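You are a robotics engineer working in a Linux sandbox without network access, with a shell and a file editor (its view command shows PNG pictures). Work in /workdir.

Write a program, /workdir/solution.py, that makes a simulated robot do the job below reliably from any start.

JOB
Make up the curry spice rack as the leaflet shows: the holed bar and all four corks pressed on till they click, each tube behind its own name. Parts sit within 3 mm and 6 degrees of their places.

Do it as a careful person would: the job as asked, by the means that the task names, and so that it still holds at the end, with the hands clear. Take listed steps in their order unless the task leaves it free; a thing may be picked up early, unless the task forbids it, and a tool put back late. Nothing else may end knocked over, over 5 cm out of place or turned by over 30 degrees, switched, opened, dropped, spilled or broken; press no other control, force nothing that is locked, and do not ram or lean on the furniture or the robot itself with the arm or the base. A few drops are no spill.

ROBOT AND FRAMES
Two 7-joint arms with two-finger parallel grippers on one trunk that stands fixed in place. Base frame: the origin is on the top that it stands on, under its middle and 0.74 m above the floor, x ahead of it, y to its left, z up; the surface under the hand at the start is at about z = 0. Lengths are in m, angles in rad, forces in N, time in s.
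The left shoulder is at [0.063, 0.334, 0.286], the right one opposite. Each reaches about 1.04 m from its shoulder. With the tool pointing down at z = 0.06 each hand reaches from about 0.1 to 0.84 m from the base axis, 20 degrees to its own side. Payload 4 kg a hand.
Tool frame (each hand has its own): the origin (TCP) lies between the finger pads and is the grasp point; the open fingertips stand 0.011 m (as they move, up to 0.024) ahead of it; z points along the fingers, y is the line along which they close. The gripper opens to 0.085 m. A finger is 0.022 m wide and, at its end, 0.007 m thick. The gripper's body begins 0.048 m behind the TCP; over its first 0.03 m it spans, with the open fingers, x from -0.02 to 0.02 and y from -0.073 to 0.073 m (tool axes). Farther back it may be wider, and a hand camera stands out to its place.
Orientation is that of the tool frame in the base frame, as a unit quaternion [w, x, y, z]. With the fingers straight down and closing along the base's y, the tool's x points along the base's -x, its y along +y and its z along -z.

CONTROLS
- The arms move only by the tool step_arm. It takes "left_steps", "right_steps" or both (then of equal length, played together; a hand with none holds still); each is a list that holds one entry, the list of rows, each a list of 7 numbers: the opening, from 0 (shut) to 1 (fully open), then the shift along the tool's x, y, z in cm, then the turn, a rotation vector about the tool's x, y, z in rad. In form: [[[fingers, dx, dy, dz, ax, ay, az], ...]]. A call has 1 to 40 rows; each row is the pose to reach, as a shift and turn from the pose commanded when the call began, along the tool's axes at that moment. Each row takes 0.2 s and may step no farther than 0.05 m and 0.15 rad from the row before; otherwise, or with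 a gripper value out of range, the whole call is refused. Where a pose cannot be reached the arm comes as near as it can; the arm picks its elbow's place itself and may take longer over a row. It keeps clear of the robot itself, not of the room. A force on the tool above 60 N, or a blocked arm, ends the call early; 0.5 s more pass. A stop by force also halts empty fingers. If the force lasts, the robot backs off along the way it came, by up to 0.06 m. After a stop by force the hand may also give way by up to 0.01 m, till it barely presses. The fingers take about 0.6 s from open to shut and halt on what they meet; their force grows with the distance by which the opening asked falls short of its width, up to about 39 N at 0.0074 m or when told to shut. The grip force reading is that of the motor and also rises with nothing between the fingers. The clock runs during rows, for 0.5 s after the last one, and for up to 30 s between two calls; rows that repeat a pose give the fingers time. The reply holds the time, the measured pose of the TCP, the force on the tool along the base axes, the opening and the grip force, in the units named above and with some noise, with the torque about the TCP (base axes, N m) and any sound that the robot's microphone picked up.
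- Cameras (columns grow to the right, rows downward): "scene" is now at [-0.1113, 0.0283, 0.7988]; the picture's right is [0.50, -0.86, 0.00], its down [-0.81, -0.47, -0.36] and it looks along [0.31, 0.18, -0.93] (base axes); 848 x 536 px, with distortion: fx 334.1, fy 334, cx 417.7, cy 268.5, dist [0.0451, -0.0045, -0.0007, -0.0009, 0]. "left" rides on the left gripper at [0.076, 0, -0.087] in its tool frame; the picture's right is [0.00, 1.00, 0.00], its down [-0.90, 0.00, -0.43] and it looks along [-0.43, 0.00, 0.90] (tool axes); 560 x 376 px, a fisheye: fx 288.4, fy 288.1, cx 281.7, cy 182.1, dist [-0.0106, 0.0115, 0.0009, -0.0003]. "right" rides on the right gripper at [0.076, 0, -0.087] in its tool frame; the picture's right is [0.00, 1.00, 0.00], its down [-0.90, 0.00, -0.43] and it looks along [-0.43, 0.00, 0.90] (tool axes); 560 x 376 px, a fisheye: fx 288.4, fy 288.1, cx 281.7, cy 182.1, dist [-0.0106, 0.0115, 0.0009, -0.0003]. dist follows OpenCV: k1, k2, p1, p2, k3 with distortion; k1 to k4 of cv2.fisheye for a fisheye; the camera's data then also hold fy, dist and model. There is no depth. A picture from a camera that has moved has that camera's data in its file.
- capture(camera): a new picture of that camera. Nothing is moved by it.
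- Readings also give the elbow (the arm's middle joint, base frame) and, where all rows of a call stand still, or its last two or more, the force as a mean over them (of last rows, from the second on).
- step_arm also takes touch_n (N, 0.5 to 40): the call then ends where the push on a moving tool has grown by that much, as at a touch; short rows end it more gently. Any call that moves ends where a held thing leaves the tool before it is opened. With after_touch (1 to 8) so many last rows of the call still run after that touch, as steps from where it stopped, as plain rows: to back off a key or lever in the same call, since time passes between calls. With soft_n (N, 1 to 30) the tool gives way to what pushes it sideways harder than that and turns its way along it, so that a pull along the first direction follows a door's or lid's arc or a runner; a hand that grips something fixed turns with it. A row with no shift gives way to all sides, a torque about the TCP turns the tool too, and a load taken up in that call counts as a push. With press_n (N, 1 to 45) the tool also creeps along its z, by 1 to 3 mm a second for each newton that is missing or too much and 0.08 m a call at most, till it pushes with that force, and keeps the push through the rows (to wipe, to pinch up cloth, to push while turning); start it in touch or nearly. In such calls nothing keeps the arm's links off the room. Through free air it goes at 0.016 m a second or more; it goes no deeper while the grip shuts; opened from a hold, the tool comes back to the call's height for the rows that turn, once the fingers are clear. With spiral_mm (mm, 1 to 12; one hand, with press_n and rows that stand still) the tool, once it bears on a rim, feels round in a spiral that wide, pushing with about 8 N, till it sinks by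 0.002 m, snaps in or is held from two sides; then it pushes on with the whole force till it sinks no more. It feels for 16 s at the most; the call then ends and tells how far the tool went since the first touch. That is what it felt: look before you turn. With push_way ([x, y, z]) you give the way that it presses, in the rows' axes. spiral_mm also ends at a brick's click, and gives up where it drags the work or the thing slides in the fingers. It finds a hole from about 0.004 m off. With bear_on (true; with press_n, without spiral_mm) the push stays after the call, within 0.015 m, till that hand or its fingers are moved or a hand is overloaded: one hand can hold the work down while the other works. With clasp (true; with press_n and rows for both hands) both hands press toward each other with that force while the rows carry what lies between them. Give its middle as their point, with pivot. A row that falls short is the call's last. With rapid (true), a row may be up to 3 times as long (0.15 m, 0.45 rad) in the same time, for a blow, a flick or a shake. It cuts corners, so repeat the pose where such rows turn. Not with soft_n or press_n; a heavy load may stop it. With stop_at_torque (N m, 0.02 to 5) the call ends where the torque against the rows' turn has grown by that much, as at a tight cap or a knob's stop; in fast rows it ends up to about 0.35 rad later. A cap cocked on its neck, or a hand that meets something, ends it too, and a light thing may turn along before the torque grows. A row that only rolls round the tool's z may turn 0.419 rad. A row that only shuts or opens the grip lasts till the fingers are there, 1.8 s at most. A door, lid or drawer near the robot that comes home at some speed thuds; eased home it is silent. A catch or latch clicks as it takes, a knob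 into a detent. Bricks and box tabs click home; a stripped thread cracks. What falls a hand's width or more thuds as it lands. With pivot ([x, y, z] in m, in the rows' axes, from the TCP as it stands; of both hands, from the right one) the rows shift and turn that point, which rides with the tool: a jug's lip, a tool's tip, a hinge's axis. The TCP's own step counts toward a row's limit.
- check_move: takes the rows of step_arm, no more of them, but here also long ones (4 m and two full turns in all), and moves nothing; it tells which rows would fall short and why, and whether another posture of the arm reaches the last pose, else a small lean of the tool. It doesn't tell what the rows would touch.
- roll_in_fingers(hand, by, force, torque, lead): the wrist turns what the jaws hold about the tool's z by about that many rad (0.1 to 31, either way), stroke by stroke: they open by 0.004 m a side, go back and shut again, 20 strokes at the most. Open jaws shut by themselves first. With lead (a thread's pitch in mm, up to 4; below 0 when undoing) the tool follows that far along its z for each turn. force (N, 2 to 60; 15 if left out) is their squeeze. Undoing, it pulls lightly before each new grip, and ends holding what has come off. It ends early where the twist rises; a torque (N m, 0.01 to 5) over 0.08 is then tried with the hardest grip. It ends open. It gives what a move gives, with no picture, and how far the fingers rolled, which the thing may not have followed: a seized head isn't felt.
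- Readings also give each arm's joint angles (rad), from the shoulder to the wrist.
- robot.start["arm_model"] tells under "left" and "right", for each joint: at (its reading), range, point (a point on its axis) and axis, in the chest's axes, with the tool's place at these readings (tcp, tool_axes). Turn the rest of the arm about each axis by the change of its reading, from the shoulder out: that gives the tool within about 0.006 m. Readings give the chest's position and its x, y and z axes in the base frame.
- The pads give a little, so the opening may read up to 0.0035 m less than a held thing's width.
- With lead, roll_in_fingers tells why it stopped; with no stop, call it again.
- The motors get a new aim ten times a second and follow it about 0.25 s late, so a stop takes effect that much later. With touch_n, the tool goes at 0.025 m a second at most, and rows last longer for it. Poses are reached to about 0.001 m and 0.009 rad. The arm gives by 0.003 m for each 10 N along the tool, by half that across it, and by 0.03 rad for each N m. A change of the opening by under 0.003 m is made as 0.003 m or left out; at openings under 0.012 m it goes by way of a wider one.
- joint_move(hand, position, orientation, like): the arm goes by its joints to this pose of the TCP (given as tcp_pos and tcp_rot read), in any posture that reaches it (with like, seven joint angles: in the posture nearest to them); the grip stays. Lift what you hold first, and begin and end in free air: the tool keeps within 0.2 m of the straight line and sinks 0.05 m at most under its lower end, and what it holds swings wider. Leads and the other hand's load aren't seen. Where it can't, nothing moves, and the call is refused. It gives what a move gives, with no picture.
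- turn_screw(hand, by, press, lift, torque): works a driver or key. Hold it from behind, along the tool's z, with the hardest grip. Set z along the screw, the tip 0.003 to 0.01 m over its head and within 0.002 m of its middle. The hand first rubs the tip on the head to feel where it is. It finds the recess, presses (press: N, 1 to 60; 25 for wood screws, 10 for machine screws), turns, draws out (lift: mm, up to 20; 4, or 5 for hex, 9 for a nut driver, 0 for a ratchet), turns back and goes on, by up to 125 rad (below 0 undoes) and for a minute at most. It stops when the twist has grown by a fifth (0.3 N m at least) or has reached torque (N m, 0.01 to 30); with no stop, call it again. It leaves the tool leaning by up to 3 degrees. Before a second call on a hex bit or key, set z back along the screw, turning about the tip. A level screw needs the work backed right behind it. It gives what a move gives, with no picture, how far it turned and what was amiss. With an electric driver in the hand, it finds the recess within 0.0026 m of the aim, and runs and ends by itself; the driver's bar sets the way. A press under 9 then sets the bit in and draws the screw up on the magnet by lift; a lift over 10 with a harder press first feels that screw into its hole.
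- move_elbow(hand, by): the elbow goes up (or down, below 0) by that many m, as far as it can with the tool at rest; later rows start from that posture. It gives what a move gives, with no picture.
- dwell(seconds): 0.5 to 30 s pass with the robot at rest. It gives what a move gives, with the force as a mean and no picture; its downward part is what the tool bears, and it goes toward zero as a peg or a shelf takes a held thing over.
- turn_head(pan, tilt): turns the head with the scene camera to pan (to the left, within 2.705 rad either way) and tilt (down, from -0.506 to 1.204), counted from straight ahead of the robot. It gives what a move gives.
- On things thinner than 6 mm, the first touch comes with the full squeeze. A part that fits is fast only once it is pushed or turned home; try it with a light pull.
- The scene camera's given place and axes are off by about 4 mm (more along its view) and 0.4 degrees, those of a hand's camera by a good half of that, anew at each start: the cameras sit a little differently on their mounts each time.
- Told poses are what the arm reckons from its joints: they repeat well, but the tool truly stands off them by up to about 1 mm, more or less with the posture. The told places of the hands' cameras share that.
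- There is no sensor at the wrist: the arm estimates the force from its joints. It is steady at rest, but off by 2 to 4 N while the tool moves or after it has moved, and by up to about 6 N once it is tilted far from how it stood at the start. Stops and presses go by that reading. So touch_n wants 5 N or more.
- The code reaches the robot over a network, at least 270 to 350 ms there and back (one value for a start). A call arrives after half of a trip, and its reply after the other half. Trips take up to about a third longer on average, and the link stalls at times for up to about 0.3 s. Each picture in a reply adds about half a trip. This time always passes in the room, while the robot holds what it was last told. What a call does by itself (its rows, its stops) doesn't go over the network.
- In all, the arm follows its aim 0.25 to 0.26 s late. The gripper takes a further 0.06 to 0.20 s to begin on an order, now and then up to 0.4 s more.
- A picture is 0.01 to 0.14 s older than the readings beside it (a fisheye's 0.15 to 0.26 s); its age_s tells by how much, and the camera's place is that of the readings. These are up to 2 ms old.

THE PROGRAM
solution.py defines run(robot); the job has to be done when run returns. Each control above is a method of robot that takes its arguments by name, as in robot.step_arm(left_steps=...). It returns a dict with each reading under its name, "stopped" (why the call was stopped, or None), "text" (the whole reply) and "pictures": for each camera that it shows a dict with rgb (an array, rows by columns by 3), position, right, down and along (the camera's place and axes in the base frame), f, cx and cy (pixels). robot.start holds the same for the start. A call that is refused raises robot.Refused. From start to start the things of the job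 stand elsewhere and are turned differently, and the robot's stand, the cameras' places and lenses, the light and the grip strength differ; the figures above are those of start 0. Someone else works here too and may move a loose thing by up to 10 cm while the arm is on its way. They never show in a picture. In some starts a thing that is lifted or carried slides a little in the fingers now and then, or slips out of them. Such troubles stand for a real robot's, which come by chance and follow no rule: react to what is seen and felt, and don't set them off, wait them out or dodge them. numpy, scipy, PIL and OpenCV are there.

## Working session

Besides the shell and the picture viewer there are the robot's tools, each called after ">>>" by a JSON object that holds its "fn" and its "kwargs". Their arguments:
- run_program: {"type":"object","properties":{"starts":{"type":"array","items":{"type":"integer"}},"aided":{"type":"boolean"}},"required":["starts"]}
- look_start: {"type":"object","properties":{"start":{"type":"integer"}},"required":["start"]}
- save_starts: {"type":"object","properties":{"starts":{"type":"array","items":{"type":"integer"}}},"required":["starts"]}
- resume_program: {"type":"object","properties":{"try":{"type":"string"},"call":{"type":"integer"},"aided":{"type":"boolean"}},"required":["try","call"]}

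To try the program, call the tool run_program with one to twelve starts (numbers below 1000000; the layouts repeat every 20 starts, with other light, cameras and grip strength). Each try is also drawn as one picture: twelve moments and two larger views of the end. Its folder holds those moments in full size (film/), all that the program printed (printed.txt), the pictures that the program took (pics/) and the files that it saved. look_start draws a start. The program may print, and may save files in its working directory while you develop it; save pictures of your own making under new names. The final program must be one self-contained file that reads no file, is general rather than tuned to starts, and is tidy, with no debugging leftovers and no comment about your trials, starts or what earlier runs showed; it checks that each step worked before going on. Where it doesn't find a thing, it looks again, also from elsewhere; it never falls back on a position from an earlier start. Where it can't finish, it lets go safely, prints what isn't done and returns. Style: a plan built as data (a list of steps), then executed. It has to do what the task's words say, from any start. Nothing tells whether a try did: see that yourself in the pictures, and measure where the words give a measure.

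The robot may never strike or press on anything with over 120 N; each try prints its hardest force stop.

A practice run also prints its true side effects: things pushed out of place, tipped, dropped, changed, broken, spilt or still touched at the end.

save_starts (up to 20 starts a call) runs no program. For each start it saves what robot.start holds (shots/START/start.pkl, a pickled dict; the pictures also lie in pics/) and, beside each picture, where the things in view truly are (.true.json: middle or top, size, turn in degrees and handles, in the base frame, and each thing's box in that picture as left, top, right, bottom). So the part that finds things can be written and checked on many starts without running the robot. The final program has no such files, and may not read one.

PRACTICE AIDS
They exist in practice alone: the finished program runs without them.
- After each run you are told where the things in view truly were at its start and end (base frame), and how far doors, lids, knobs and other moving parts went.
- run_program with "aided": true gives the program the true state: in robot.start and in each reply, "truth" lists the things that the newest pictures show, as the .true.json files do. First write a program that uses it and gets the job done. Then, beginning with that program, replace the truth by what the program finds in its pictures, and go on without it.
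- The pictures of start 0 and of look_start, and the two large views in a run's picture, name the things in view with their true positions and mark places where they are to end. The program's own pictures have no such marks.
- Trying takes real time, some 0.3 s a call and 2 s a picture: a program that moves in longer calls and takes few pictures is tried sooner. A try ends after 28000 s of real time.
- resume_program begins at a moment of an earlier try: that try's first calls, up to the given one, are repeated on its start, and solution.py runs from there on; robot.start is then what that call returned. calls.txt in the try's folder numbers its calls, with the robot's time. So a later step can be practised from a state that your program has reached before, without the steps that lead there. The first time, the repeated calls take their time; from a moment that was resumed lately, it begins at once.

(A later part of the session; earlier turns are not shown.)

```bash
cd /workdir; cat dev/p5_rig.py dev/p6_grasp.py
```

```text
# ---------------------------------------------------------------- getting about and looking

TRAVEL_HEIGHT = 0.20
HEAD_POSES = ((0.0, 1.15), (0.45, 1.0), (-0.45, 1.0))
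# Roll of the hand, its height, and how far short of the rack it stands.
CALIBRATION_VIEWS = ((-1.9, 0.24, 0.0), (-0.8, 0.14, -0.02), (0.3, 0.19, 0.05),
                     (1.2, 0.14, 0.0), (2.2, 0.20, -0.04))
SWEEP_PLACES = ((0.15, 0.0), (0.12, 0.14), (0.30, 0.08), (0.42, 0.15), (0.36, 0.34),
                (0.25, 0.50), (0.55, 0.38))


def arc(hand, start, end, height):
    """Waypoints up from the start, round the shoulder at a height, and down to the end."""
    first, last = hand.polar(start), hand.polar(end)
    first[2], last[2] = max(first[2], height), max(last[2], height)
    change = abs(last - first)
    count = int(max(change[0] / 0.25, change[3] / 0.5, change[4] / 0.25)) + 1
    return [hand.from_polar(values) for values in np.linspace(first, last, count + 1)] + [end]


class Rig:
    """The robot at the table: moves that keep clear of the things, and pictures of them."""

    def __init__(self, robot):
        self.robot = robot
        self.hands = [Hand(robot, name) for name in ("left", "right")]
        self.table = Table(self.hands)
        self.head, self.scene_shift = None, np.zeros(3)

    def gap(self, hand, tool):
        """How near the hand at a pose, and what it holds, come to any thing."""
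        return self.table.clearance(apply(tool, hand.points()), [hand.load])

    def way(self, hand, target):
        """Waypoints to a pose, over all that stands in the way."""
        for height in np.arange(0.11 if hand.load else TRAVEL_HEIGHT, 0.42, 0.03):
            way = arc(hand, hand.aim, target, height)
            poses = [p for a, b in zip(way[:-2], way[1:-1]) for p in between(a, b, 0.02)]
            if all(min(self.gap(hand, pose), self.gap(hand, shifted(pose, -0.02 * UP))) > 0.012
                   for pose in poses):
                break
        return way

    def travel(self, hand, target):
        self.park_all(but=hand)
        hand.follow(self.way(hand, target))

    def park_all(self, but=None):
        for hand in self.hands:
            if hand is not but and not hand.is_at(hand.parking, 0.03):
                way = self.way(hand, hand.parking)
                if hand.can_follow(way):
                    hand.follow(way)
                if abs(hand.joints[2]) > 0.6 or not hand.is_at(hand.parking, 0.03):
                    hand.unwind()

    def hand_view(self, hand, place, roll, height, short=0.0):
        """A hand's picture of a place, from the nearest pose that is clear and within reach."""
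        self.park_all(but=hand)
        x, y = np.subtract(place[:2], hand.shoulder[:2])
        for z in height + np.arange(10) * 0.03:
            tool = hand.from_polar((np.arctan2(y, x), np.hypot(x, y), z, roll, 0))
            values = hand.polar(tool @ frame((short, 0, 0)))
            values[1] = np.clip(values[1], 0.25, 0.62)
            tool = hand.from_polar(values)
            if (self.table.clearance(apply(tool, hand_points(MAX_OPENING))) > 0.03
                    and hand.can_follow(self.way(hand, tool))):
                self.travel(hand, tool)
                if hand.opening < MAX_OPENING:
                    hand.set_fingers(MAX_OPENING)
                break
        return hand.look()

    def scene_view(self, head=HEAD_POSES[0]):
        self.park_all()
        if head != self.head:
            self.robot.turn_head(pan=head[0], tilt=head[1])
            self.head = head
        view = View(self.robot.capture(camera="scene")["pictures"]["scene"])
        view.told = shifted(view.told, self.scene_shift)
        return view

    def views(self):
        """Ever more pictures of the table: from the head, then from the hands."""
        for head in HEAD_POSES:
            yield self.scene_view(head)
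        for hand, (x, y) in itertools.product(self.hands, SWEEP_PLACES):
            yield self.hand_view(hand, (x, hand.side * y), hand.side * 1.2, 0.22)

    def close_views(self, part):
        """Pictures of a part's place from three sides."""
        hand = min(self.hands, key=lambda h: abs(norm((part.middle - h.shoulder)[:2]) - 0.4))
        height = 0.08 + size_of(part.shape)
        return [self.hand_view(hand, part.middle, roll, height) for roll in (-1.9, 0, 1.9)]

    def calibrate_hand(self, hand, rack):
        sightings, flat = {}, rack.local
        for roll, height, short in CALIBRATION_VIEWS:
            view = self.hand_view(hand, rack.place, roll, height, short)
            if self.table.seek(view, rack, 0.03, (0.01, 0.01, 0.005, 0, 0, 0.1)):
                sightings[view] = rack.local
            rack.local = flat
        if len(sightings) < len(CALIBRATION_VIEWS) - 1:
            raise Setback("the rack is no longer where it was")
        mount, match = fit_mount(sightings, [rack], self.table.others([rack]))
        log('mount', (mount[:3, 3] * 1000).round(2), (turn_of(mount) * 1000).round(1), len(sightings))  # DEV
        log('calib', rack, match, flat)  # DEV
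        if match < 0.65 or norm(mount[:2, 3]) > 0.008:
            rack.local = flat
            raise Setback("the pictures of the rack don't agree")
        hand.mount = mount

    def calibrate_scene(self, rack):
        """Shifts what the scene camera sees onto what the hands have measured."""
        measured = rack.local
        if self.table.seek(self.scene_view(), rack, 0.025):
            self.scene_shift = measured[:3, 3] - rack.place
            for thing in self.table.loose():
                thing.local = shifted(thing.local, self.scene_shift)
            rack.local = measured


# ---------------------------------------------------------------- choosing grasps

# How a part is taken and put: its width; the height on it that the pads take, and how far
# the fingertips reach past that; the yaws of the hand on it; the yaws that it may have on
# its seat, each with a cost; and how far over its seat it first meets what takes it.
Handling = namedtuple("Handling", "width height depth spins seatings entry")
ACROSS_ROW = [turn + skew for turn in (0, PI) for skew in (0, -PI / 6, PI / 6)]
ALL_ROUND = np.arange(24) * PI / 12
HANDLING = {
    "bar": Handling(BAR_WIDTH, 0.006, 0.0045, (0, PI), {0: 0, PI: 0}, PIN_TOP - POST_TOP),
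    "cork": Handling(2 * CAP_RADIUS, 0.020, 0.0065, ALL_ROUND,
                     {turn: abs(np.sin(turn)) for turn in ACROSS_ROW}, PLUG_HEIGHT),
    **dict.fromkeys(SPICES, Handling(2 * TUBE_RADIUS, 0.090, 0.006, ACROSS_ROW, {0: 0, PI: 8},
                                     POST_TOP + BAR_HEIGHT - POCKET_FLOOR))}
LEANS = np.arange(-3, 4) * 0.17
WIDE_LEANS = np.arange(-6, 7) * 0.16
FINGER_ROOM, BACK_OFF, OUT_OF_BLOCK = 0.013, 0.04, 0.085

# A place for the pads on a part: the point, the hand's yaw, the width there, how far the
# fingertips go past it, and the change of lean that brings the part nearer to upright.
Grip = namedtuple("Grip", "point yaw width depth righting")
# A way to take a part: the tool's pose, the part's pose in it, and the shift that lifts it.
Grasp = namedtuple("Grasp", "cost hand part grip tool hold lift")


def plain_grips(part):
    handling = HANDLING[part.name]
    return [Grip(apply(part.pose, handling.height * UP), yaw_of(part.pose) + spin,
                 handling.width, handling.depth, 0) for spin in handling.spins]


def fallen_bar_grips(bar):
    length, breadth, thickness = bar.pose[:3, :3].T
    for sign, x in itertools.product((-1, 1), (0, -0.02, 0.02)):
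        yaw = np.arctan2(sign * length[1], sign * length[0])
        across = frame(yaw=yaw)[:3, 1]
        width = BAR_WIDTH * abs(breadth @ across) + BAR_HEIGHT * abs(thickness @ across)
        yield Grip(bar.middle + x * length, yaw, width, 0.0045 + 0.016 * abs(breadth[2]),
                   -np.arcsin(sign * length[2]))


def fallen_round_grips(part):
    handling, axis = HANDLING[part.name], part.pose[:3, 2]
    heading = np.arctan2(axis[1], axis[0])
    if part.name != "cork":
        places = [(height, handling.width) for height in (0.09, 0.075, 0.06)]
    elif axis[2] < -0.8:
        places = [(PLUG_HEIGHT / 3, 2 * PLUG_RADIUS)]
    else:
        places = [(handling.height, handling.width)]
    upended = abs(axis[2]) > 0.98
    for (height, width), yaw in itertools.product(
            places, ALL_ROUND[::2] if upended else (heading, heading + PI)):
        tilt = np.arctan2(axis @ frame(yaw=yaw)[:3, 0], axis[2])
        for righting in [tilt] if abs(tilt) < 2 else [wrap(tilt - PI / 2), wrap(tilt + PI / 2)]:
            yield Grip(apply(part.pose, height * UP), yaw, width, handling.depth, righting)


def shifting_grips(part):
    """Grips that only get a part out of a tight place, as it lies."""
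    grips = fallen_bar_grips(part) if part.name == "bar" else fallen_round_grips(part)
    for grip in grips:
        yield grip._replace(righting=0)
        if part.name == "cork" and abs(part.pose[2, 2]) < 0.5:
            yield Grip(part.middle, grip.yaw + PI / 2, CORK_HEIGHT, grip.depth, 0)


def pose_cost(table, hand, tool, lift, opening, ignored):
    """How unfit a pose is for taking or putting a part; infinite if impossible."""
    poses = [tool, shifted(tool, lift)]
    strain, points = max(map(hand.strain, poses)), hand_points(round(opening, 3))
    heights = apply(tool, points)[:, 2] + 0.1 * np.minimum(points[:, 2], 0)
    if np.isinf(strain) or heights.min() < 0.001:
        return np.inf
    gap = min(table.clearance(apply(pose, points), ignored, 0.02) for pose in poses)
    if gap < 0.002:
        return np.inf
    return strain + 4 * abs(lean_of(tool)) + 8 * ramp(gap, 0.02, 0.002) ** 2


def grasps(rig, part, grips, leans):
    """The ways in which a hand can take a part by one of the grips."""
    for grip, hand, lean in itertools.product(grips, rig.hands, leans):
        tips = tool_pose(grip.point, grip.yaw, lean) @ frame(grip.depth * UP)
        sunk = 0.0015 + 0.011 * abs(np.sin(lean)) - tips[2, 3]
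        tool = shifted(tips, max(sunk, 0) * UP) @ frame(-tip_reach(grip.width) * UP)
        lift = OUT_OF_BLOCK * UP if part.holder else -BACK_OFF * tool[:3, 2]
        points = hand_points(round(grip.width, 3))
        if (abs(lean + grip.righting) < 1
                and part.distance(apply(tool, points[points[:, 2] < -0.04])) > 0.003):
            cost = pose_cost(rig.table, hand, tool, lift, grip.width + FINGER_ROOM, [part])
            if np.isfinite(cost):
                yield Grasp(cost, hand, part, grip, tool, inv(tool) @ part.pose, lift)


def seatings(table, hand, part, hold, seat):
    """The ways to put a part, held so, on a seat: (cost, yaw on the seat), the best first."""
    handling = HANDLING[part.name]
    costs = [(extra + pose_cost(table, hand, seat.pose @ frame(yaw=turn) @ inv(hold),
                                (handling.entry + 0.02) * UP, handling.width + FINGER_ROOM,
                                [part, seat.holder]), turn)
             for turn, extra in handling.seatings.items()]
    return sorted(pair for pair in costs if np.isfinite(pair[0]))


def moves_to_seat(rig, part, seat):
    """The ways for one hand to take a standing part to a seat: (cost, grasp, the tool there)."""
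    known = {}
    for grasp in grasps(rig, part, plain_grips(part), LEANS):
        hand = grasp.hand
        if part.name == "cork":
            grasp = grasp._replace(hold=grasp.hold @ frame(yaw=grasp.grip.yaw - yaw_of(part.pose)))
        key = hand, tuple(grasp.hold.round(3).flat)
        if key not in known:
            known[key] = seatings(rig.table, hand, part, grasp.hold, seat)
        for cost, turn in known[key][:2]:
            put = seat.pose @ frame(yaw=turn) @ inv(grasp.hold)
            swing = abs(hand.polar(put)[3] - hand.polar(grasp.tool)[3])
            yield grasp.cost + cost + 0.15 * swing + abs(grasp.hold[0, 1]), grasp, put


def restings(table, hand, part, hold, lean, places):
    """The ways to set a part, held so, down on the table: (cost, tool), the best first."""
    held = Thing("", part.shape, hold)
    hull, opening = np.vstack(held.hulls()), HANDLING[part.name].width + FINGER_ROOM
    tips = np.array(grid((-0.013, 0.013), (0,), tip_reach(0) + 0.001))
    found = []
    for (rank, place), yaw in itertools.product(enumerate(places), ALL_ROUND[::2]):
        tool = tool_pose((0, 0, 0), yaw, lean)
        x, y, _ = place - apply(tool, held.middle)
        tool = shifted(tool, (x, y, -apply(tool, np.vstack([hull, tips]))[:, 2].min()))
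        gap = table.clearance(apply(tool, hull), [part])
        cost = pose_cost(table, hand, tool, BACK_OFF * UP, opening, [part])
        if np.isfinite(cost) and gap > 0.008:
            found.append((cost + 0.5 * rank + 4 * ramp(gap, 0.05, 0.008), tool))
    return sorted(found, key=lambda pair: pair[0])


def moves_to_table(rig, part, grips):
    """The ways to take a part to a free place: (cost, grasp, the tool there)."""
    places = rig.table.free_places(part)
    ranked = sorted(grasps(rig, part, list(grips), WIDE_LEANS),
                    key=lambda g: g.cost + 4 * abs(lean_of(g.tool) + g.grip.righting))
    for grasp in ranked[:40]:
        lean = lean_of(grasp.tool) + grasp.grip.righting
        for cost, put in restings(rig.table, grasp.hand, part, grasp.hold, lean, places)[:1]:
            yield grasp.cost + cost, grasp, put


def best_move(moves):
    """The grasp of the best move that the arm finds it can carry through, or None."""
    for cost, grasp, put in sorted(moves, key=lambda move: move[0])[:40]:
        hand, lifted = grasp.hand, shifted(grasp.tool, grasp.lift)
        log('grasp', hand.name, round(cost, 2), hand.polar(grasp.tool).round(2), hand.polar(put).round(2))  # DEV
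        height = TRAVEL_HEIGHT + 0.07 * (grasp.part.name in SPICES)
        if hand.can_follow(arc(hand, hand.aim, lifted, TRAVEL_HEIGHT) + [grasp.tool, lifted]
                           + arc(hand, lifted, put, height)):
            return grasp
    return None
```

```bash
cd /workdir; cat dev/p7_job.py dev/p9_dev.py
```

```text
# ---------------------------------------------------------------- the job

TRIES = 8
PRESS_FORCES = (15, 20, 25, 30, 35, 40, 45)
IN_FINGERS = (0.0004, 0.0005, 0.001, 0.003, 0.01, 0.005)
# Where to aim, in the rack's axes, each time that a part doesn't go in.
AIMS = ((0, 0), (0, 0), (0.0017, 0), (-0.0017, 0), (0, 0.0015), (0, -0.0015))


class Job:
    """The steps of the plan. Each may be begun again after a setback."""

    def __init__(self, robot):
        self.rig = Rig(robot)
        self.table = self.rig.table
        self.calibrated, self.written_off = False, set()
        self.grasp = None
        # The seats that the part in hand may fall into, and the parts that have clicked.
        self.near_seats, self.clicked = [], set()

    @property
    def rack(self):
        return self.table.named("rack")[0]

    # ---- finding

    def examine(self, part):
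        """Looks closely at a doubtful part; forgets it if it isn't there."""
        seats = [seat for seat in self.near_seats if seat.name == part.name]
        for _ in range(2):
            place = part.middle
            part.local, part.holder = part.pose, None
            if not self.table.locate(self.rig.close_views(part), part, seats):
                self.table.forget(part)
                return
            if norm((part.middle - place)[:2]) < 0.04:
                break
        part.doubtful = False

    def clear_doubts(self, view, examined):
        """Examines the doubtful parts, and patches in a view that may be missing ones."""
        for part in self.table.loose():
            if part.doubtful and KINDS[part.name].colour:
                self.examine(part)
        for name in sorted(self.table.missing() - self.written_off):
            for place in self.table.patches(view, name)[:2] if KINDS[name].colour else []:
                if name in self.table.missing() and all(norm(place - p) > 0.03 for p in examined):
                    examined.append(place)
                    part = self.table.add(name, (*place[:2], 0))
                    part.doubtful = True
                    self.examine(part)

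    def survey(self, *needed):
        """Looks till all things are accounted for, or at the least the needed ones."""
        self.written_off -= set(needed)
        examined = []
        for view in self.rig.views():
            for thing in self.table.take_stock(view):
                thing.doubtful = self.calibrated and thing.name in HANDLING
            if self.calibrated:
                self.clear_doubts(view, examined)
            if self.table.missing() <= self.written_off:
                break
        self.rig.park_all()
        self.written_off = self.table.missing()
        for name in needed:
            if all(thing.doubtful for thing in self.table.named(name)):
                raise Setback(f"the {name} can't be found")

    # ---- taking

    def home_in(self, grasp):
        """Brings the hand before a standing part, by its own pictures. Gives the pose to grip."""
        hand, part = grasp.hand, grasp.part
        root, name, planned = part.holder or part, part.name, part.pose
        for _ in range(2):
            view = hand.look()
            if not self.table.measure(view, root):
                root.doubtful = True
                raise Setback(f"the {root.name} doesn't show as it should")
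            for thing in self.table.loose():
                if thing is not root and thing.name in STOCK and not thing.doubtful \
                        and thing.distance(part.middle[None]) < 0.12:
                    self.table.recheck(view, thing)
            if root is not part:
                self.table.name_tubes(view, root)
            tool = part.pose @ inv(planned) @ grasp.tool
            if (part.name != name or norm((tool - grasp.tool)[:3, 3]) > 0.02
                    or not self.table.missing() <= self.written_off
                    or self.table.clearance(apply(tool, hand.points()), [part]) < 0):
                raise Setback(f"things round the {name} are no longer as they were")
            hand.follow([shifted(tool, BACK_OFF * grasp.lift / norm(grasp.lift))], 0.025)
        return tool

    def take(self, grasp):
        hand, part = grasp.hand, grasp.part
        tool, lifted = grasp.tool, shifted(grasp.tool, grasp.lift)
        hand.opening = opening = grasp.grip.width + FINGER_ROOM
        if part.stands:
            self.rig.travel(hand, arc(hand, lifted, lifted, TRAVEL_HEIGHT)[0])
            tool = self.home_in(grasp)
        else:
            self.rig.travel(hand, lifted)
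        if not hand.feel(tool, force=8.0) or hand.is_at(tool, 0.003):
            hand.set_fingers(0.0)
        slack = 0.004 if part.stands else grasp.grip.width - EMPTY_WIDTH
        if hand.opening > 0 or abs(hand.width - grasp.grip.width) > slack:
            (part.holder or part).doubtful = True
            hand.set_fingers(opening)
            hand.shift(grasp.lift)
            raise Setback(f"the fingers didn't close on the {part.name}")
        self.grasp = grasp._replace(hold=grasp.hold.copy())
        if part.stands:
            self.grasp.hold[[0, 2], 3] = apply(inv(hand.pose), part.place)[[0, 2]]
        if part.holder:
            self.near_seats.append(Thing(part.name, None, part.local, part.holder))
        part.local, part.holder, hand.load = self.grasp.hold, hand.gripper, part
        hand.shift(grasp.lift, 0.01)

    def set_down(self, hand, righting=0.0):
        """Sets the hand's load down at a free place on the table."""
        part = hand.load
        for _, tool in restings(self.table, hand, part, part.local, lean_of(hand.aim) + righting,
                                self.table.free_places(part))[:20]:
            above = shifted(tool, BACK_OFF * UP)
            if hand.can_follow(self.rig.way(hand, above) + [tool]):
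                break
        else:
            raise Setback(f"there is no room to set the {part.name} down")
        self.rig.travel(hand, above)
        hand.feel(shifted(tool, -0.004 * UP), 0.003, 6.0)
        on_edge = part.name == "bar" and hand.width < BAR_WIDTH / 2
        hand.let_go(hand.width + FINGER_ROOM)
        if on_edge:
            hand.shift(0.025 * UP)
            hand.shift(0.03 * hand.aim[:3, 1] + 0.01 * UP, 0.004)
        hand.shift(-BACK_OFF * hand.aim[:3, 2], 0.008)

    def fetch(self, seat):
        """Takes a part for a seat; one that lies badly is first stood at a free place."""
        for _ in range(5):
            self.survey("rack", seat.name)
            if self.part_on(seat):
                return
            self.near_seats = [seat]
            parts = [p for p in self.table.named(seat.name) if p not in self.table.family(self.rack)]
            if not parts:
                raise Setback(f"no {seat.name} can be found")
            fallen = [part for part in parts if not part.stands]
            righting = fallen_bar_grips if seat.name == "bar" else fallen_round_grips
            grasp = best_move(move for part in parts if part.stands
                              for move in moves_to_seat(self.rig, part, seat))
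            if grasp:
                self.take(grasp)
                return
            for chosen, grips in ((fallen, righting), (parts, shifting_grips)):
                grasp = grasp or best_move(move for part in chosen
                                           for move in moves_to_table(self.rig, part, grips(part)))
            if grasp is None:
                break
            self.take(grasp)
            self.set_down(grasp.hand, grasp.grip.righting)
        raise Setback(f"no hand can take the {seat.name} as it lies")

    # ---- putting

    def seat_for(self, name, spice):
        if name == "bar":
            return Thing(name, None, frame(POST_TOP * UP), self.rack)
        if name == "tube":
            place = (HOLE_X[SPICES.index(spice)], 0, POCKET_FLOOR)
            return Thing(spice, None, frame(place), self.rack)
        return Thing(name, None, frame((TUBE_HEIGHT - PLUG_HEIGHT) * UP), *self.table.named(spice))

    def part_on(self, seat):
        return next((p for p in self.table.named(seat.name) if p.holder is seat.holder), None)

    def measure_load(self, hand, view):
        """Measures how the load sits in the fingers, in which it may have slid or swung."""
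        part, hold = hand.load, self.grasp.hold
        others, pads = self.table.others([part]), apply(hold, HANDLING[part.name].height * UP)
        slides = np.arange(0, 0.028 if part.name in SPICES else 0.011, 0.0025)
        before = part.local  # DEV
        for swings in ((0,), (-0.05, 0.05, -0.1, 0.1, -0.17, 0.17)):
            fits = []
            for swing, slide in itertools.product(swings, slides):
                start = shifted(about(pads, frame(pitch=swing)) @ hold, -slide * hand.pose[2, :3])
                part.local = start
                match = fit([view], [part], others, IN_FINGERS, pads)
                fits.append((match - 0.03 * (slide > 0), part.local))
            match, part.local = max(fits, key=lambda pair: pair[0])
            log('held', part, match, hold, np.round([f[0] for f in fits[:12]], 2))  # DEV
            if match > GOOD_MATCH:
                return
        part.local = hold
        raise Setback(f"the {part.name} doesn't show in the fingers as it should")

    def look_at_seat(self, hand):
        view, before = hand.look(), self.rack.place
        if not self.table.measure(view, self.rack):
            self.rack.doubtful = True
        if self.rack.doubtful or norm(self.rack.place - before) > 0.015:
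            raise Setback("the rack is no longer where it was")
        return view

    def stations(self, hand, seat):
        """Two poses of the load beside its seat, high and low, that leave the rack in sight."""
        part, options = hand.load, []
        low = HANDLING[part.name].entry + 0.022
        top = max(hull[:, 2].max() for p in self.table.family(self.rack) for hull in p.hulls())
        high = max(low, top + 0.025 - seat.place[2])
        for (cost, turn), y, z in itertools.product(
                seatings(self.table, hand, part, part.local, seat),
                (-0.06, 0.06, -0.035, 0.035), (low, low + 0.05)):
            poses = [frame((0, y, max(z, high)), turn), frame((0, y, z), turn),
                     frame(z * UP, turn), frame(yaw=turn)]
            tools = [seat.pose @ pose @ inv(part.local) for pose in poses]
            if min(self.rig.gap(hand, tool) for tool in tools[:3]) > 0.01:
                cost += (hand.strain(tools[1]) + 40 * (z - abs(y))
                         + 4 * norm((tools[0] - hand.aim)[:2, 3]))
                options.append((cost, poses, tools))
        for cost, poses, tools in sorted(options, key=lambda option: option[0])[:20]:
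            if np.isfinite(cost) and hand.can_follow(self.rig.way(hand, tools[0]) + tools[1:]):
                return poses[:2]
        raise Setback(f"the {hand.name} hand can't bring the {part.name} to its seat")

    def put(self, hand, seat):
        """Puts the hand's load on its seat, by sight from beside it and then by touch."""
        part, handling = hand.load, HANDLING[seat.name]
        high, low = self.stations(hand, seat)

        def tool(pose):
            return seat.pose @ pose @ inv(part.local)

        self.rig.travel(hand, tool(high))
        self.measure_load(hand, self.look_at_seat(hand))
        for x, y in AIMS:
            for _ in range(4):
                hand.follow([tool(low)], 0.02)
                self.measure_load(hand, self.look_at_seat(hand))
                if hand.is_at(tool(low), 0.003):
                    break
            hand.follow([tool(frame((x, y, low[2, 3]), yaw_of(low)))], 0.02)
            clicks = hand.clicks
            touched = hand.feel(tool(frame((x, y, -0.006), yaw_of(low))), 0.003)
            short = part.place[2] - seat.place[2]
            log('short', round(short * 1000, 1), touched, hand.force)  # DEV
            if hand.clicks > clicks:
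                self.clicked.add(part)
            if part in self.clicked or (touched and short < (0.008 if part.name == "cork" else 0.005)):
                hand.let_go(handling.width + FINGER_ROOM)
                part.local, part.holder, part.doubtful = seat.local, seat.holder, False
                hand.shift(0.045 * UP)
                return
            hand.shift((low[2, 3] - short) * UP)
        raise Setback(f"the {part.name} doesn't go onto its seat")

    def unseat(self, part, reason):
        part.local, part.holder, part.doubtful = part.pose, None, True
        self.clicked.discard(part)
        raise Setback(f"the {part.name} {reason}")

    def over_top(self, part):
        """Brings a hand over a fitted part. Gives it, and its pose on the part to press."""
        top = 2 * apply(inv(part.pose), part.middle)
        options = []
        for hand, spin, lean in itertools.product(self.rig.hands, ACROSS_ROW, LEANS):
            pose = tool_pose(top + 0.011 * abs(np.sin(lean)) * UP, spin, lean)
            pose = pose @ frame((-0.008 * np.sign(lean), 0, -tip_reach(0)))
            tool = part.pose @ pose
            cost = pose_cost(self.table, hand, tool, 0.03 * UP, 0, [part])
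            options.append((cost + 10 * abs(lean) + norm(hand.polar(tool) - hand.polar(hand.aim)),
                            hand, pose))
        _, hand, pose = min(options, key=lambda option: option[0])
        above = shifted(part.pose @ pose, 0.03 * UP)
        if hand.is_at(above, 0.03):
            hand.follow([above])
        else:
            self.rig.travel(hand, above)
        return hand, pose

    # ---- the steps of the plan

    def get_ready(self):
        for hand in self.rig.hands:
            hand.unwind()
        view = self.rig.scene_view()
        self.table.take_stock(view)
        while len(self.table.named("tin")) < len(SPICES) and self.table.discover(view, "tin"):
            pass

    def calibrate(self, camera):
        if camera == "scene":
            self.rig.calibrate_scene(self.rack)
            self.calibrated = True
        else:
            self.survey("rack")
            self.rig.calibrate_hand(self.rig.hands[camera == "right"], self.rack)

    def fit(self, name, spice=None):
        """Puts a part on its seat, and sees that it is there."""
        seat = self.seat_for(name, spice)
        if not self.part_on(seat):
            self.fetch(seat)
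        if self.part_on(seat):
            return
        hand, part = self.grasp.hand, self.grasp.part
        try:
            self.put(hand, seat)
        except Setback as setback:
            log('SETBACK', 'once', setback)  # DEV
            if hand.load is None or self.rack.doubtful:
                raise
            self.put(hand, seat)
        met = EdgeMatch(self.look_at_seat(hand), [part], self.table.others([part]), 4)
        log('seated', part, np.mean((abs(met.errors()) < 3) & (met.weights > 0.3)), part.local)  # DEV

    def press(self, name, spice=None):
        """Presses a part down with the shut fingers, ever harder till it clicks."""
        self.fit(name, spice)
        part = self.part_on(self.seat_for(name, spice))
        hand, pose = self.over_top(part)
        self.look_at_seat(hand)
        tool, clicks = part.pose @ pose, hand.clicks
        hand.set_fingers(0.0)
        hand.follow([shifted(tool, 0.02 * UP)])
        touched = hand.feel(shifted(tool, -0.006 * UP), 0.003)
        for force in PRESS_FORCES if touched else ():
            hand.push(force)
            log('press', force, hand.force, ((hand.pose - tool)[:3, 3] * 1000).round(1), hand.clicks - clicks)  # DEV
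            if hand.clicks > clicks:
                self.clicked.add(part)
            if part in self.clicked or abs((hand.pose - tool)[2, 3]) > 0.004:
                break
        level = touched and abs((hand.pose - tool)[2, 3]) < 0.0025
        hand.shift(0.05 * UP)
        if not level:
            self.unseat(part, "isn't down on its seat")
        if part not in self.clicked:
            raise Setback(f"the {part.name} doesn't click")

    def stand_clear(self):
        self.rig.park_all()

    # ---- carrying the plan out

    def free_hands(self):
        for hand in self.rig.hands:
            if hand.load:
                self.set_down(hand)

    def attempt(self, action, *details):
        """Does a step, and begins it again after a setback. Gives the last setback, or None."""
        for _ in range(TRIES):
            try:
                self.free_hands()
                action(self, *details)
                return None
            except (Setback, self.rig.robot.Refused) as setback:
                log('SETBACK', setback)  # DEV
                reason = setback
        return reason


Step = namedtuple("Step", "words action details", defaults=((),))
PLAN = [
    Step("find the things", Job.get_ready),
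    *[Step(f"calibrate the {camera} camera", Job.calibrate, (camera,))
      for camera in ("left", "right", "scene")],
    Step("put the bar on the posts", Job.fit, ("bar",)),
    Step("press the bar on", Job.press, ("bar",)),
    *[Step(f"put the {spice} tube behind its name", Job.fit, ("tube", spice)) for spice in SPICES],
    *[Step(f"{verb} a cork on the {spice} tube", action, ("cork", spice))
      for spice in SPICES for verb, action in (("put", Job.fit), ("press", Job.press))],
    Step("take the hands clear", Job.stand_clear)]


def run(robot):
    robot = Spy(robot)  # DEV
    job = Job(robot)
    robot.job = job  # DEV
    for number, step in enumerate(PLAN):
        log('STEP', step.words)  # DEV
        setback = job.attempt(step.action, *step.details)
        if setback:
            job.attempt(Job.stand_clear)
            print(f"Stopped, as {setback}. Not done:", "; ".join(s.words for s in PLAN[number:]))
            break
    else:
        print("The rack is made up: the bar and the four corks have clicked.")
    robot.verdict()  # DEV


import pickle, time
TRUTH = []
CALLS = [0, 0.0]
FAULTS = {}
def log(*a):
    if len(a) >= 4 and isinstance(a[1], Thing):
        t, before = a[1], a[3]
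        d = inv(before) @ t.local
        c = t.middle if t.name != 'rack' else apply(t.pose, (0, 0, .04))
        text = f'{a[0]} {t.name} q={a[2]:.2f} at {c.round(3)} d={((t.local - before)[:3, 3] * 1000).round(1)} r={np.degrees(turn_of(d)).round(1)}'
        m = [x for x in TRUTH if t.name in x['name'] and ('tin' in x['name']) == (t.name == 'tin')]
        if m and t.name != 'leaflet':
            b = min(m, key=lambda x: norm(c - x['centre']))
            text += f" ERR {((c - b['centre']) * 1000).round(1)} yaw {np.degrees(wrap(2 * (yaw_of(t.pose) - np.radians(b['yaw']))) / 2):.1f} tilt {b['tilt']}/{np.degrees(np.arccos(np.clip(t.pose[2, 2], -1, 1))):.1f}"
        a = [text, *a[4:]]
    if LOG_FILE:
        with open(LOG_FILE, 'a') as f: print(f'[{CALLS[0]} {CALLS[1]:.0f}s]', *a, file=f)
    if not LOG_FILE or a[0] in ('SETBACK', 'DROPPED', 'REFUSED', 'VERDICT'): print(CALLS[0], *[str(x)[:110 if LOG_FILE else 999] for x in a])
LOG_FILE = None
class Spy:
    def __init__(s, r):
        global LOG_FILE
        LOG_FILE = 'log.txt'
        s.r = r; s.start = r.start; s.Refused = r.Refused; s.last = r.start; s.job = None; s.snaps = 0; s.fell = None
        s.rng = np.random.default_rng(); s.faults = dict(FAULTS)
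        np.set_printoptions(suppress=True, linewidth=200)
    def verdict(s):
        s.job.rig.scene_view()
        r = [t for t in TRUTH if 'rack' in t['name']][0]
        back = inv(frame((*r['centre'][:2], 0), np.radians(r['yaw'])))
        want = [('bar', (0, 0, .076))] + [(sp + ' tube', (x, 0, .0695)) for sp, x in zip(SPICES, HOLE_X)] + [('cork', (x, 0, .127)) for x in HOLE_X]
        errs = [min([norm(apply(back, t['centre']) - p) for t in TRUTH if n in t['name']] + [9]) * 1000 for n, p in want]
        log('VERDICT', 'OK' if max(errs) < 3 and s.snaps == 5 else 'BAD', np.round(errs, 1), 'snaps', s.snaps, 'cpu', round(time.process_time()))
    def inject(s, kw):
        for h in s.job.rig.hands:
            rows = kw.get(h.name + '_steps', [[]])[0]
            if h.load and s.faults.get(h.load.name, 0) > 0 and len(rows) > 6 and 'touch_n' not in kw and s.job.grasp.grip.righting == 0 and s.rng.random() < .8:
                s.faults[h.load.name] -= 1
                k = int(s.rng.integers(1, len(rows) + 1))
                op = (h.width + .004) / MAX_OPENING
                cut = rows[:k] + [[op] + r[1:] for r in (rows + rows[-1:] * 2)[k:k + 2]]
                cut += [cut[-1]] * 2
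                s.r.step_arm(**{h.name + '_steps': [cut]})
                o = s.r.step_arm(**{h.name + '_steps': [[[0] * 7]]})
                o['stopped'] = f'injected drop at row {k} of {len(rows)}: the held thing left the tool'
                return o
    def __getattr__(s, n):
        def f(**kw):
            CALLS[0] += 1
            try: o = (n == 'step_arm' and s.job and s.inject(kw)) or getattr(s.r, n)(**kw)
            except s.Refused as e:
                log('REFUSED', n, e); raise
            if 'time_s' in o: CALLS[1] = o['time_s']; s.last = o
            if n == 'capture':
                TRUTH[:] = o.get('truth', [])
                T = s.job.table.things
                state = dict(things=[(t.name, t.local, T.index(t.holder) if t.holder in T else None if t.holder is None else 'hand', t.doubtful) for t in T],
                             mounts=[h.mount for h in s.job.rig.hands], shift=s.job.rig.scene_shift, hold=s.job.grasp and s.job.grasp.hold)
                pickle.dump(({**{k: v for k, v in s.last.items() if k != 'pictures'}, 'state': state}, o), open(f'cap{CALLS[0]:03d}.pkl', 'wb'))
                if s.fell and kw['camera'] == 'scene':
                    log('DROPPED', s.fell, [(t['centre'], t['tilt']) for t in TRUTH if s.fell in t['name'] and 'tin' not in t['name'] and (s.fell != 'cork' or t['tilt'] > 3)]); s.fell = None
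            if n == 'check_move' and 'short' in o['text']: log('CHECK', o['text'][:250])
            st = o.get('stopped')
            if st and 'left the tool' in st: s.fell = [h.load.name for h in s.job.rig.hands if h.load][:1] and [h.load.name for h in s.job.rig.hands if h.load][0]
            if st and 'as much as was asked' not in st: log('STOPPED', st)
            if o.get('heard'): log('HEARD', o['heard']); s.snaps += 'snap' in o['heard']
            return o
        return f
```

```bash
cd /workdir; grep -n "" runs/010_start4/log.txt | awk -F'[][ ]' '$2>=268 && $2<=330' | cut -c1-220 | grep -v guess | head -100; ls runs/010_start4 | tail -40
```

```text
262:[268 568s] HEARD snap
263:[268 568s] press 25 [ 0.2 -2.9 25.4] [ 0.2  1.6 -0.7] 1
264:[269 569s] STEP put a cork on the cardamom tube
265:[273 581s] refine leaflet q=0.58 at [ 0.46  -0.006  0.132] d=[-6.1 -3.   0. ] r=[ 0.1 -0.  -0.2]
266:[273 581s] refine rack q=0.87 at [0.142 0.022 0.04 ] d=[0.1 0.3 0. ] r=[ 0.   0.  -0.1] ERR [ 0.7  0.3 -0. ] yaw -0.2 tilt 0/0.0
267:[273 581s] refine block q=0.99 at [ 0.275 -0.224  0.015] d=[-1.2  1.   0. ] r=[0. 0. 0.]
268:[273 581s] refine cork q=0.76 at [ 0.045 -0.079  0.013] d=[-0.2  0.2  0. ] r=[0. 0. 0.] ERR [0.1 2.4 0. ] yaw -53.0 tilt 0/0.0
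269:[273 581s] refine tin q=0.64 at [ 0.495 -0.376  0.06 ] d=[ 0.5 -0.5  0. ] r=[0. 0. 0.]
270:[273 581s] refine tin q=0.60 at [ 0.496 -0.493  0.06 ] d=[1.4 5.2 0. ] r=[0. 0. 0.]
271:[273 581s] grasp left 9.61 [-1.63  0.46  0.04  0.2   0.17] [-1.41  0.43  0.15  0.13  0.17]
272:[276 591s] refine cork q=0.67 at [ 0.046 -0.077  0.013] d=[0.9 2.2 0. ] r=[0. 0. 0.] ERR [1.2 4.4 0. ] yaw -53.0 tilt 0/0.0
273:[276 591s] refine rack q=0.90 at [0.141 0.022 0.04 ] d=[-0.6  0.4  0. ] r=[0.  0.  0.1] ERR [-0.1  0.4 -0. ] yaw -0.0 tilt 0/0.0
274:[278 594s] refine cork q=0.70 at [ 0.047 -0.075  0.013] d=[0.5 1.9 0. ] r=[0. 0. 0.] ERR [1.7 6.4 0. ] yaw -53.0 tilt 0/0.0
275:[285 606s] refine rack q=0.92 at [0.141 0.022 0.04 ] d=[-0.1 -0.6  0. ] r=[ 0.  0. -0.] ERR [-0.2 -0.2 -0. ] yaw -0.0 tilt 0/0.0
276:[285 606s] held cork q=0.97 at [ 0.195 -0.041  0.169] d=[ 2.2 -0.1  8.3] r=[ 0.   0.3 -0. ] ERR [ 0.7  6.  -8. ] yaw 21.9 tilt 0/0.4 [0.42 0.29 0.97 0.97 0.94]
277:[287 608s] refine rack q=0.89 at [0.141 0.022 0.04 ] d=[0.1 0.5 0. ] r=[0. 0. 0.] ERR [-0.1  0.3 -0. ] yaw -0.0 tilt 0/0.0
278:[287 608s] held cork q=0.94 at [ 0.195 -0.041  0.162] d=[2.  0.3 7.8] r=[ 0.   0.3 -0. ] ERR [ 0.6  6.9 -8.2] yaw 21.9 tilt 0/0.3 [0.28 0.28 0.94 0.94 0.94]
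279:[289 614s] short 5.0 True [0.4 0.4 0. ]
280:[292 617s] refine rack q=0.91 at [0.141 0.022 0.04 ] d=[-0.  -0.1  0. ] r=[ 0.  0. -0.] ERR [-0.2  0.2 -0. ] yaw -0.0 tilt 0/0.0
281:[292 617s] seated cork q=0.43 at [ 0.135 -0.034  0.127] d=[0. 0. 0.] r=[0. 0. 0.] ERR [-2.2 -3.5 -6. ] yaw 27.0 tilt 34/0.0
282:[292 617s] STEP press a cork on the cardamom tube
283:[294 619s] refine rack q=0.88 at [0.141 0.022 0.04 ] d=[-0.  -0.4  0. ] r=[0. 0. 0.] ERR [-0.2 -0.2 -0. ] yaw -0.0 tilt 0/0.0
284:[298 626s] press 15 [ 0.3  0.8 15.4] [ 0.4 -2.2  8.1] 0
285:[299 628s] SETBACK the cork isn't down on its seat
286:[302 636s] refine leaflet q=0.58 at [ 0.46  -0.005  0.132] d=[-6.1 -2.2  0. ] r=[ 0.1 -0.  -0.2]
287:[302 636s] refine rack q=0.83 at [0.142 0.022 0.04 ] d=[0.8 0.5 0. ] r=[ 0.   0.  -0.2] ERR [ 0.6  0.2 -0. ] yaw -0.2 tilt 0/0.0
288:[302 636s] refine block q=0.99 at [ 0.275 -0.224  0.015] d=[-1.2  1.   0. ] r=[0. 0. 0.]
289:[302 636s] refine tin q=0.63 at [ 0.495 -0.376  0.06 ] d=[ 0.5 -0.4  0. ] r=[0. 0. 0.]
290:[302 636s] refine tin q=0.59 at [ 0.496 -0.493  0.06 ] d=[1.3 5.2 0. ] r=[0. 0. 0.]
319:[313 661s]   seat cork q=0.40 at [ 0.135 -0.035  0.127] d=[-0.  -0.3  0. ] r=[ 0.  0. -0.] ERR [-2.1 -0.2 -5. ] yaw 9.0 tilt 18/0.0
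320:[313 661s] locate cork q=0.71 at [ 0.14  -0.036  0.134] d=[9.8 1.6 7.8] r=[  8.6  23.1 -63.4] ERR [ 3.3 -1.1  1.7] yaw -54.4 tilt 18/23.4
321:[316 677s] SETBACK no hand can take the cork as it lies
322:[317 677s] refine leaflet q=0.58 at [ 0.46  -0.004  0.132] d=[-6.1 -1.4  0. ] r=[ 0.1 -0.  -0.2]
323:[317 677s] refine rack q=0.86 at [0.142 0.022 0.04 ] d=[0.8 0.4 0. ] r=[ 0.   0.  -0.2] ERR [ 0.6  0.2 -0. ] yaw -0.2 tilt 0/0.0
324:[317 677s] refine block q=0.99 at [ 0.275 -0.224  0.015] d=[-1.2  1.   0. ] r=[0. 0. 0.]
325:[317 677s] refine cork q=0.91 at [ 0.141 -0.035  0.134] d=[0.3 0.9 0. ] r=[0. 0. 0.] ERR [ 3.5 -0.2  1.7] yaw -54.4 tilt 18/23.4
326:[317 677s] refine tin q=0.64 at [ 0.495 -0.375  0.06 ] d=[ 0.2 -0.1  0. ] r=[0. 0. 0.]
327:[317 677s] refine tin q=0.59 at [ 0.496 -0.493  0.06 ] d=[1.4 5.1 0. ] r=[0. 0. 0.]
328:[317 677s] SETBACK no hand can take the cork as it lies
329:[318 677s] refine leaflet q=0.58 at [ 0.46  -0.005  0.132] d=[-6.1 -2.3  0. ] r=[ 0.1 -0.  -0.2]
330:[318 677s] refine rack q=0.86 at [0.142 0.022 0.04 ] d=[0.8 0.4 0. ] r=[ 0.   0.  -0.2] ERR [ 0.6  0.2 -0. ] yaw -0.2 tilt 0/0.0
331:[318 677s] refine block q=0.99 at [ 0.275 -0.224  0.015] d=[-1.2  1.   0. ] r=[0. 0. 0.]
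332:[318 677s] refine cork q=0.94 at [ 0.141 -0.035  0.134] d=[0.4 0.9 0. ] r=[0. 0. 0.] ERR [ 3.6 -0.2  1.7] yaw -54.4 tilt 18/23.4
333:[318 677s] refine tin q=0.62 at [ 0.496 -0.376  0.06 ] d=[ 0.6 -0.5  0. ] r=[0. 0. 0.]
334:[318 677s] refine tin q=0.59 at [ 0.496 -0.493  0.06 ] d=[1.4 5.2 0. ] r=[0. 0. 0.]
335:[318 677s] SETBACK no hand can take the cork as it lies
336:[319 677s] refine leaflet q=0.57 at [ 0.46  -0.004  0.132] d=[-6.1 -1.2  0. ] r=[ 0.1 -0.  -0.2]
337:[319 677s] refine rack q=0.86 at [0.142 0.022 0.04 ] d=[0.7 0.4 0. ] r=[ 0.   0.  -0.2] ERR [ 0.6  0.2 -0. ] yaw -0.2 tilt 0/0.0
338:[319 677s] refine block q=0.99 at [ 0.275 -0.224  0.015] d=[-1.2  1.   0. ] r=[0. 0. 0.]
339:[319 677s] refine cork q=0.85 at [ 0.141 -0.036  0.134] d=[0.3 0.5 0. ] r=[0. 0. 0.] ERR [ 3.6 -0.6  1.7] yaw -54.4 tilt 18/23.4
340:[319 677s] refine tin q=0.62 at [ 0.495 -0.376  0.06 ] d=[ 0.4 -0.4  0. ] r=[0. 0. 0.]
341:[319 677s] refine tin q=0.58 at [ 0.496 -0.493  0.06 ] d=[1.4 5.1 0. ] r=[0. 0. 0.]
342:[319 677s] SETBACK no hand can take the cork as it lies
343:[320 677s] refine leaflet q=0.58 at [ 0.46  -0.005  0.132] d=[-6.1 -1.6  0. ] r=[ 0.1 -0.  -0.2]
344:[320 677s] refine rack q=0.87 at [0.142 0.022 0.04 ] d=[0.8 0.4 0. ] r=[ 0.   0.  -0.2] ERR [ 0.6  0.2 -0. ] yaw -0.2 tilt 0/0.0
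345:[320 677s] refine block q=0.99 at [ 0.275 -0.224  0.015] d=[-1.2  1.   0. ] r=[0. 0. 0.]
346:[320 677s] refine cork q=0.81 at [ 0.14  -0.034  0.134] d=[0.2 1.8 0. ] r=[0. 0. 0.] ERR [3.5 0.7 1.7] yaw -54.4 tilt 18/23.4
347:[320 677s] refine tin q=0.63 at [ 0.496 -0.376  0.06 ] d=[ 0.6 -0.5  0. ] r=[0. 0. 0.]
348:[320 677s] refine tin q=0.60 at [ 0.496 -0.493  0.06 ] d=[1.5 5.1 0. ] r=[0. 0. 0.]
349:[320 677s] SETBACK no hand can take the cork as it lies
350:[321 677s] refine leaflet q=0.58 at [ 0.46  -0.005  0.132] d=[-6.1 -2.   0. ] r=[ 0.1 -0.  -0.2]
351:[321 677s] refine rack q=0.86 at [0.142 0.022 0.04 ] d=[0.8 0.4 0. ] r=[ 0.   0.  -0.2] ERR [ 0.6  0.2 -0. ] yaw -0.2 tilt 0/0.0
352:[321 677s] refine block q=0.99 at [ 0.275 -0.224  0.015] d=[-1.2  1.   0. ] r=[0. 0. 0.]
353:[321 677s] refine cork q=0.87 at [ 0.141 -0.035  0.134] d=[0.2 1.5 0. ] r=[0. 0. 0.] ERR [3.5 0.5 1.7] yaw -54.4 tilt 18/23.4
354:[321 677s] refine tin q=0.64 at [ 0.496 -0.376  0.06 ] d=[ 0.8 -0.6  0. ] r=[0. 0. 0.]
355:[321 677s] refine tin q=0.58 at [ 0.496 -0.493  0.06 ] d=[1.4 5.1 0. ] r=[0. 0. 0.]
356:[321 677s] SETBACK no hand can take the cork as it lies
357:[322 677s] refine leaflet q=0.57 at [ 0.46  -0.004  0.132] d=[-6.1 -1.5  0. ] r=[ 0.1 -0.  -0.2]
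358:[322 677s] refine rack q=0.86 at [0.142 0.022 0.04 ] d=[0.8 0.4 0. ] r=[ 0.   0.  -0.2] ERR [ 0.6  0.2 -0. ] yaw -0.2 tilt 0/0.0
359:[322 677s] refine block q=0.99 at [ 0.275 -0.224  0.015] d=[-1.2  1.   0. ] r=[0. 0. 0.]
360:[322 677s] refine cork q=0.85 at [ 0.141 -0.034  0.134] d=[0.2 1.7 0. ] r=[0. 0. 0.] ERR [3.5 0.6 1.7] yaw -54.4 tilt 18/23.4
361:[322 677s] refine tin q=0.61 at [ 0.496 -0.376  0.06 ] d=[ 0.8 -0.7  0. ] r=[0. 0. 0.]
362:[322 677s] refine tin q=0.59 at [ 0.496 -0.493  0.06 ] d=[1.4 5.1 0. ] r=[0. 0. 0.]
363:[322 677s] SETBACK no hand can take the cork as it lies
364:[323 677s] VERDICT BAD [0.  1.2 1.1 1.  1.3 1.1 1.  0.9 5.4] snaps 4 cpu 42
cap197.pkl
cap199.pkl
cap210.pkl
cap213.pkl
cap215.pkl
cap222.pkl
cap224.pkl
cap229.pkl
cap231.pkl
cap240.pkl
cap244.pkl
cap246.pkl
cap253.pkl
cap255.pkl
cap260.pkl
cap262.pkl
cap273.pkl
cap276.pkl
cap278.pkl
cap285.pkl
cap287.pkl
cap292.pkl
cap294.pkl
cap302.pkl
cap307.pkl
cap310.pkl
cap313.pkl
cap317.pkl
cap318.pkl
cap319.pkl
cap320.pkl
cap321.pkl
cap322.pkl
cap323.pkl
film
film.png
log.txt
pics
printed.txt
solution.py
```

```bash
cd /workdir; cat dev/show.py dev/ov.py dev/inhand.py dev/mont.py; sed -n 280,310p runs/010_start4/calls.txt | cut -c1-200
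```

```text
import sys,pickle,glob
sys.path.append('/workdir/dev')
from mont import *
run=glob.glob(f'/workdir/runs/{sys.argv[1]}*')[0]
ims=[]
for n in sys.argv[2:]:
    last,o=pickle.load(open(f'{run}/cap{int(n):03d}.pkl','rb'))
    name,p=list(o['pictures'].items())[0]
    im=np.ascontiguousarray(p['rgb'] if name=='scene' else p['rgb'][::-1,::-1]).copy()
    if name=='scene' and len(sys.argv)>3: im=cv2.resize(im,(560,376))
    cv2.putText(im,f'{n} {name}',(5,15),0,.5,(255,255,0),1)
    ims.append(im)
n=len(ims)
mont(ims,1 if n==1 else 2 if n<=4 else 3,'/tmp/m.png',2 if n==1 else 1.4 if n<=4 else 1)
import sys,pickle,glob,re
sys.path.append('/workdir/dev');sys.path.append('/workdir')
from solution import *
from mont import mont
np.set_printoptions(suppress=True,linewidth=200)
def mounts(run):
    f=run+'/log.txt'
    import os
    t=open(f if os.path.exists(f) else run+'/printed.txt').read()
    ms=[np.array((a+' '+b).split(),float)/1000 for a,b in re.findall(r'mount \[(.*?)\] \[(.*?)\]',t)]
    return dict(zip(('left','right'),map(twist,ms)))
def load(run,n):
    run=glob.glob(f'/workdir/runs/{run}')[0] if run[0]!='/' else run
    l,o=pickle.load(open(f'{run}/cap{n:03d}.pkl','rb'));h=list(o['pictures'])[0]
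    w,x,y,z=l[h+'_tcp_rot'];T=frame(l[h+'_tcp_pos']);T[:3,:3]=Rotation.from_quat([x,y,z,w]).as_matrix()
    v=View(o['pictures'][h],mounts(run)[h],Thing('gripper',gripper_shape(l[h+'_gripper_width']),T))
    return v,o.get('truth'),l,h
def overlay(v,parts,others=(),s=5,box=None,draw=True):
    P,D=v.visible_edges(parts,others);m=v.match_edges(P,D,2);e=v.edge_errors(P,m);px=v.project(P)
    im=cv2.resize(v.lens['rgb'],None,fx=s,fy=s,interpolation=cv2.INTER_CUBIC)
    if draw:
      for p,ok in zip(px,(abs(e)<.9)&(m[2]>0)):
        cv2.circle(im,tuple(((p+.5)*s-.5).round().astype(int).tolist()),1,(0,255,0) if ok else (255,0,255),-1)
    c=(px.min(0)+px.max(0))/2;w,h=box or (100,200)
    im=cv2.getRectSubPix(im,(w*s,h*s),tuple((c*s).round().tolist()))
    return np.ascontiguousarray(im[::-1,::-1])
import sys,pickle,glob,numpy as np
from scipy.spatial.transform import Rotation as R
np.set_printoptions(suppress=True,linewidth=200)
for run in sorted(sum([glob.glob(f'/workdir/runs/{a}*') for a in sys.argv[1:]],[])):
    out=[];prev=None
    for f in sorted(glob.glob(run+'/cap*.pkl')):
        l,o=pickle.load(open(f,'rb'));n=list(o['pictures'])[0]
        if n=='scene' or l[n+'_gripper_force']<15 or l[n+'_gripper_width']<.01: continue
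        w,x,y,z=l[n+'_tcp_rot'];M=R.from_quat([x,y,z,w]).as_matrix();p=np.array(l[n+'_tcp_pos'])
        t=min(o['truth'],key=lambda t:np.linalg.norm(t['centre']-p))
        v=(M.T@(t['centre']-p)*1000).round().astype(int)
        k=int(f[-7:-4])
        out.append((f"| {t['name'][:4]}@{k} " if prev is None or k-prev>6 else '')+f"{v[0]},{v[2]},{t['tilt']}")
        prev=k
    print(run[-10:],*out)
import pickle,cv2,numpy as np,sys
def mont(ims,cols,out,s=1.5):
    ims=[cv2.resize(i,None,fx=s,fy=s,interpolation=cv2.INTER_CUBIC) for i in ims]
    while len(ims)%cols: ims.append(ims[0]*0)
    cv2.imwrite(out,np.vstack([np.hstack(ims[i:i+cols]) for i in range(0,len(ims),cols)])[:,:,::-1])
def pic(f): return list(pickle.load(open(f,'rb'))['pictures'].values())[0]
def project(p,P):
    R=np.array([p['right'],p['down'],p['along']]);c=(np.asarray(P)-p['position'])@R.T
    k=p['dist']
    if p['model']=='fisheye':
        r=np.hypot(c[...,0],c[...,1])+1e-12;t=np.arctan2(r,c[...,2]);t2=t*t
        s=t*(1+t2*(k[0]+t2*(k[1]+t2*(k[2]+t2*k[3]))))/r;x=c[...,0]*s;y=c[...,1]*s
    else:
        a=c[...,0]/c[...,2];b=c[...,1]/c[...,2];r=a*a+b*b;g=1+r*(k[0]+r*(k[1]+r*k[4]))
        x=a*g+2*k[2]*a*b+k[3]*(r+2*a*a);y=b*g+k[2]*(r+2*b*b)+2*k[3]*a*b
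    return np.stack([p['f']*x+p['cx'],p['fy']*y+p['cy']],-1)
def plane(p,o,u,v,ur,vr,res=.00025,grid=True):
    U,V=np.meshgrid(np.arange(ur[0],ur[1],res),np.arange(vr[1],vr[0],-res))
    uv=project(p,np.array(o)+U[...,None]*np.array(u)+V[...,None]*np.array(v)).astype(np.float32)
    im=cv2.remap(p['rgb'],uv[...,0],uv[...,1],cv2.INTER_CUBIC)
    if grid:
        for a in range(int(np.ceil(ur[0]*100)),int(ur[1]*100)+1):
            for b in range(int(np.ceil(vr[0]*100)),int(vr[1]*100)+1):
                cv2.circle(im,(int(round((a/100-ur[0])/res)),int(round((vr[1]-b/100)/res))),2 if a%5==0 and b%5==0 else 1,(0,255,255),-1)
    return im
280 598.7 s step_arm
281 600.7 s step_arm
282 602.4 s step_arm
283 603.0 s check_move
284 606.2 s step_arm
285 606.6 s capture
286 608.0 s step_arm
287 608.4 s capture
288 610.5 s step_arm
289 613.9 s step_arm
290 615.1 s step_arm
291 616.8 s step_arm
292 617.1 s capture
293 619.2 s step_arm
294 619.6 s capture
295 621.4 s step_arm
296 622.4 s step_arm
297 624.5 s step_arm
298 626.2 s step_arm
299 627.9 s step_arm
300 628.3 s check_move
301 636.1 s step_arm
302 636.5 s capture
303 637.5 s check_move
304 646.4 s step_arm
305 648.5 s step_arm
306 650.2 s step_arm
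307 650.5 s capture
308 651.1 s check_move
309 655.6 s step_arm
310 656.0 s capture
```

```bash
cd /workdir; python3 dev/show.py 010_start4 276 278 285 292
```

```text
(no output)
```

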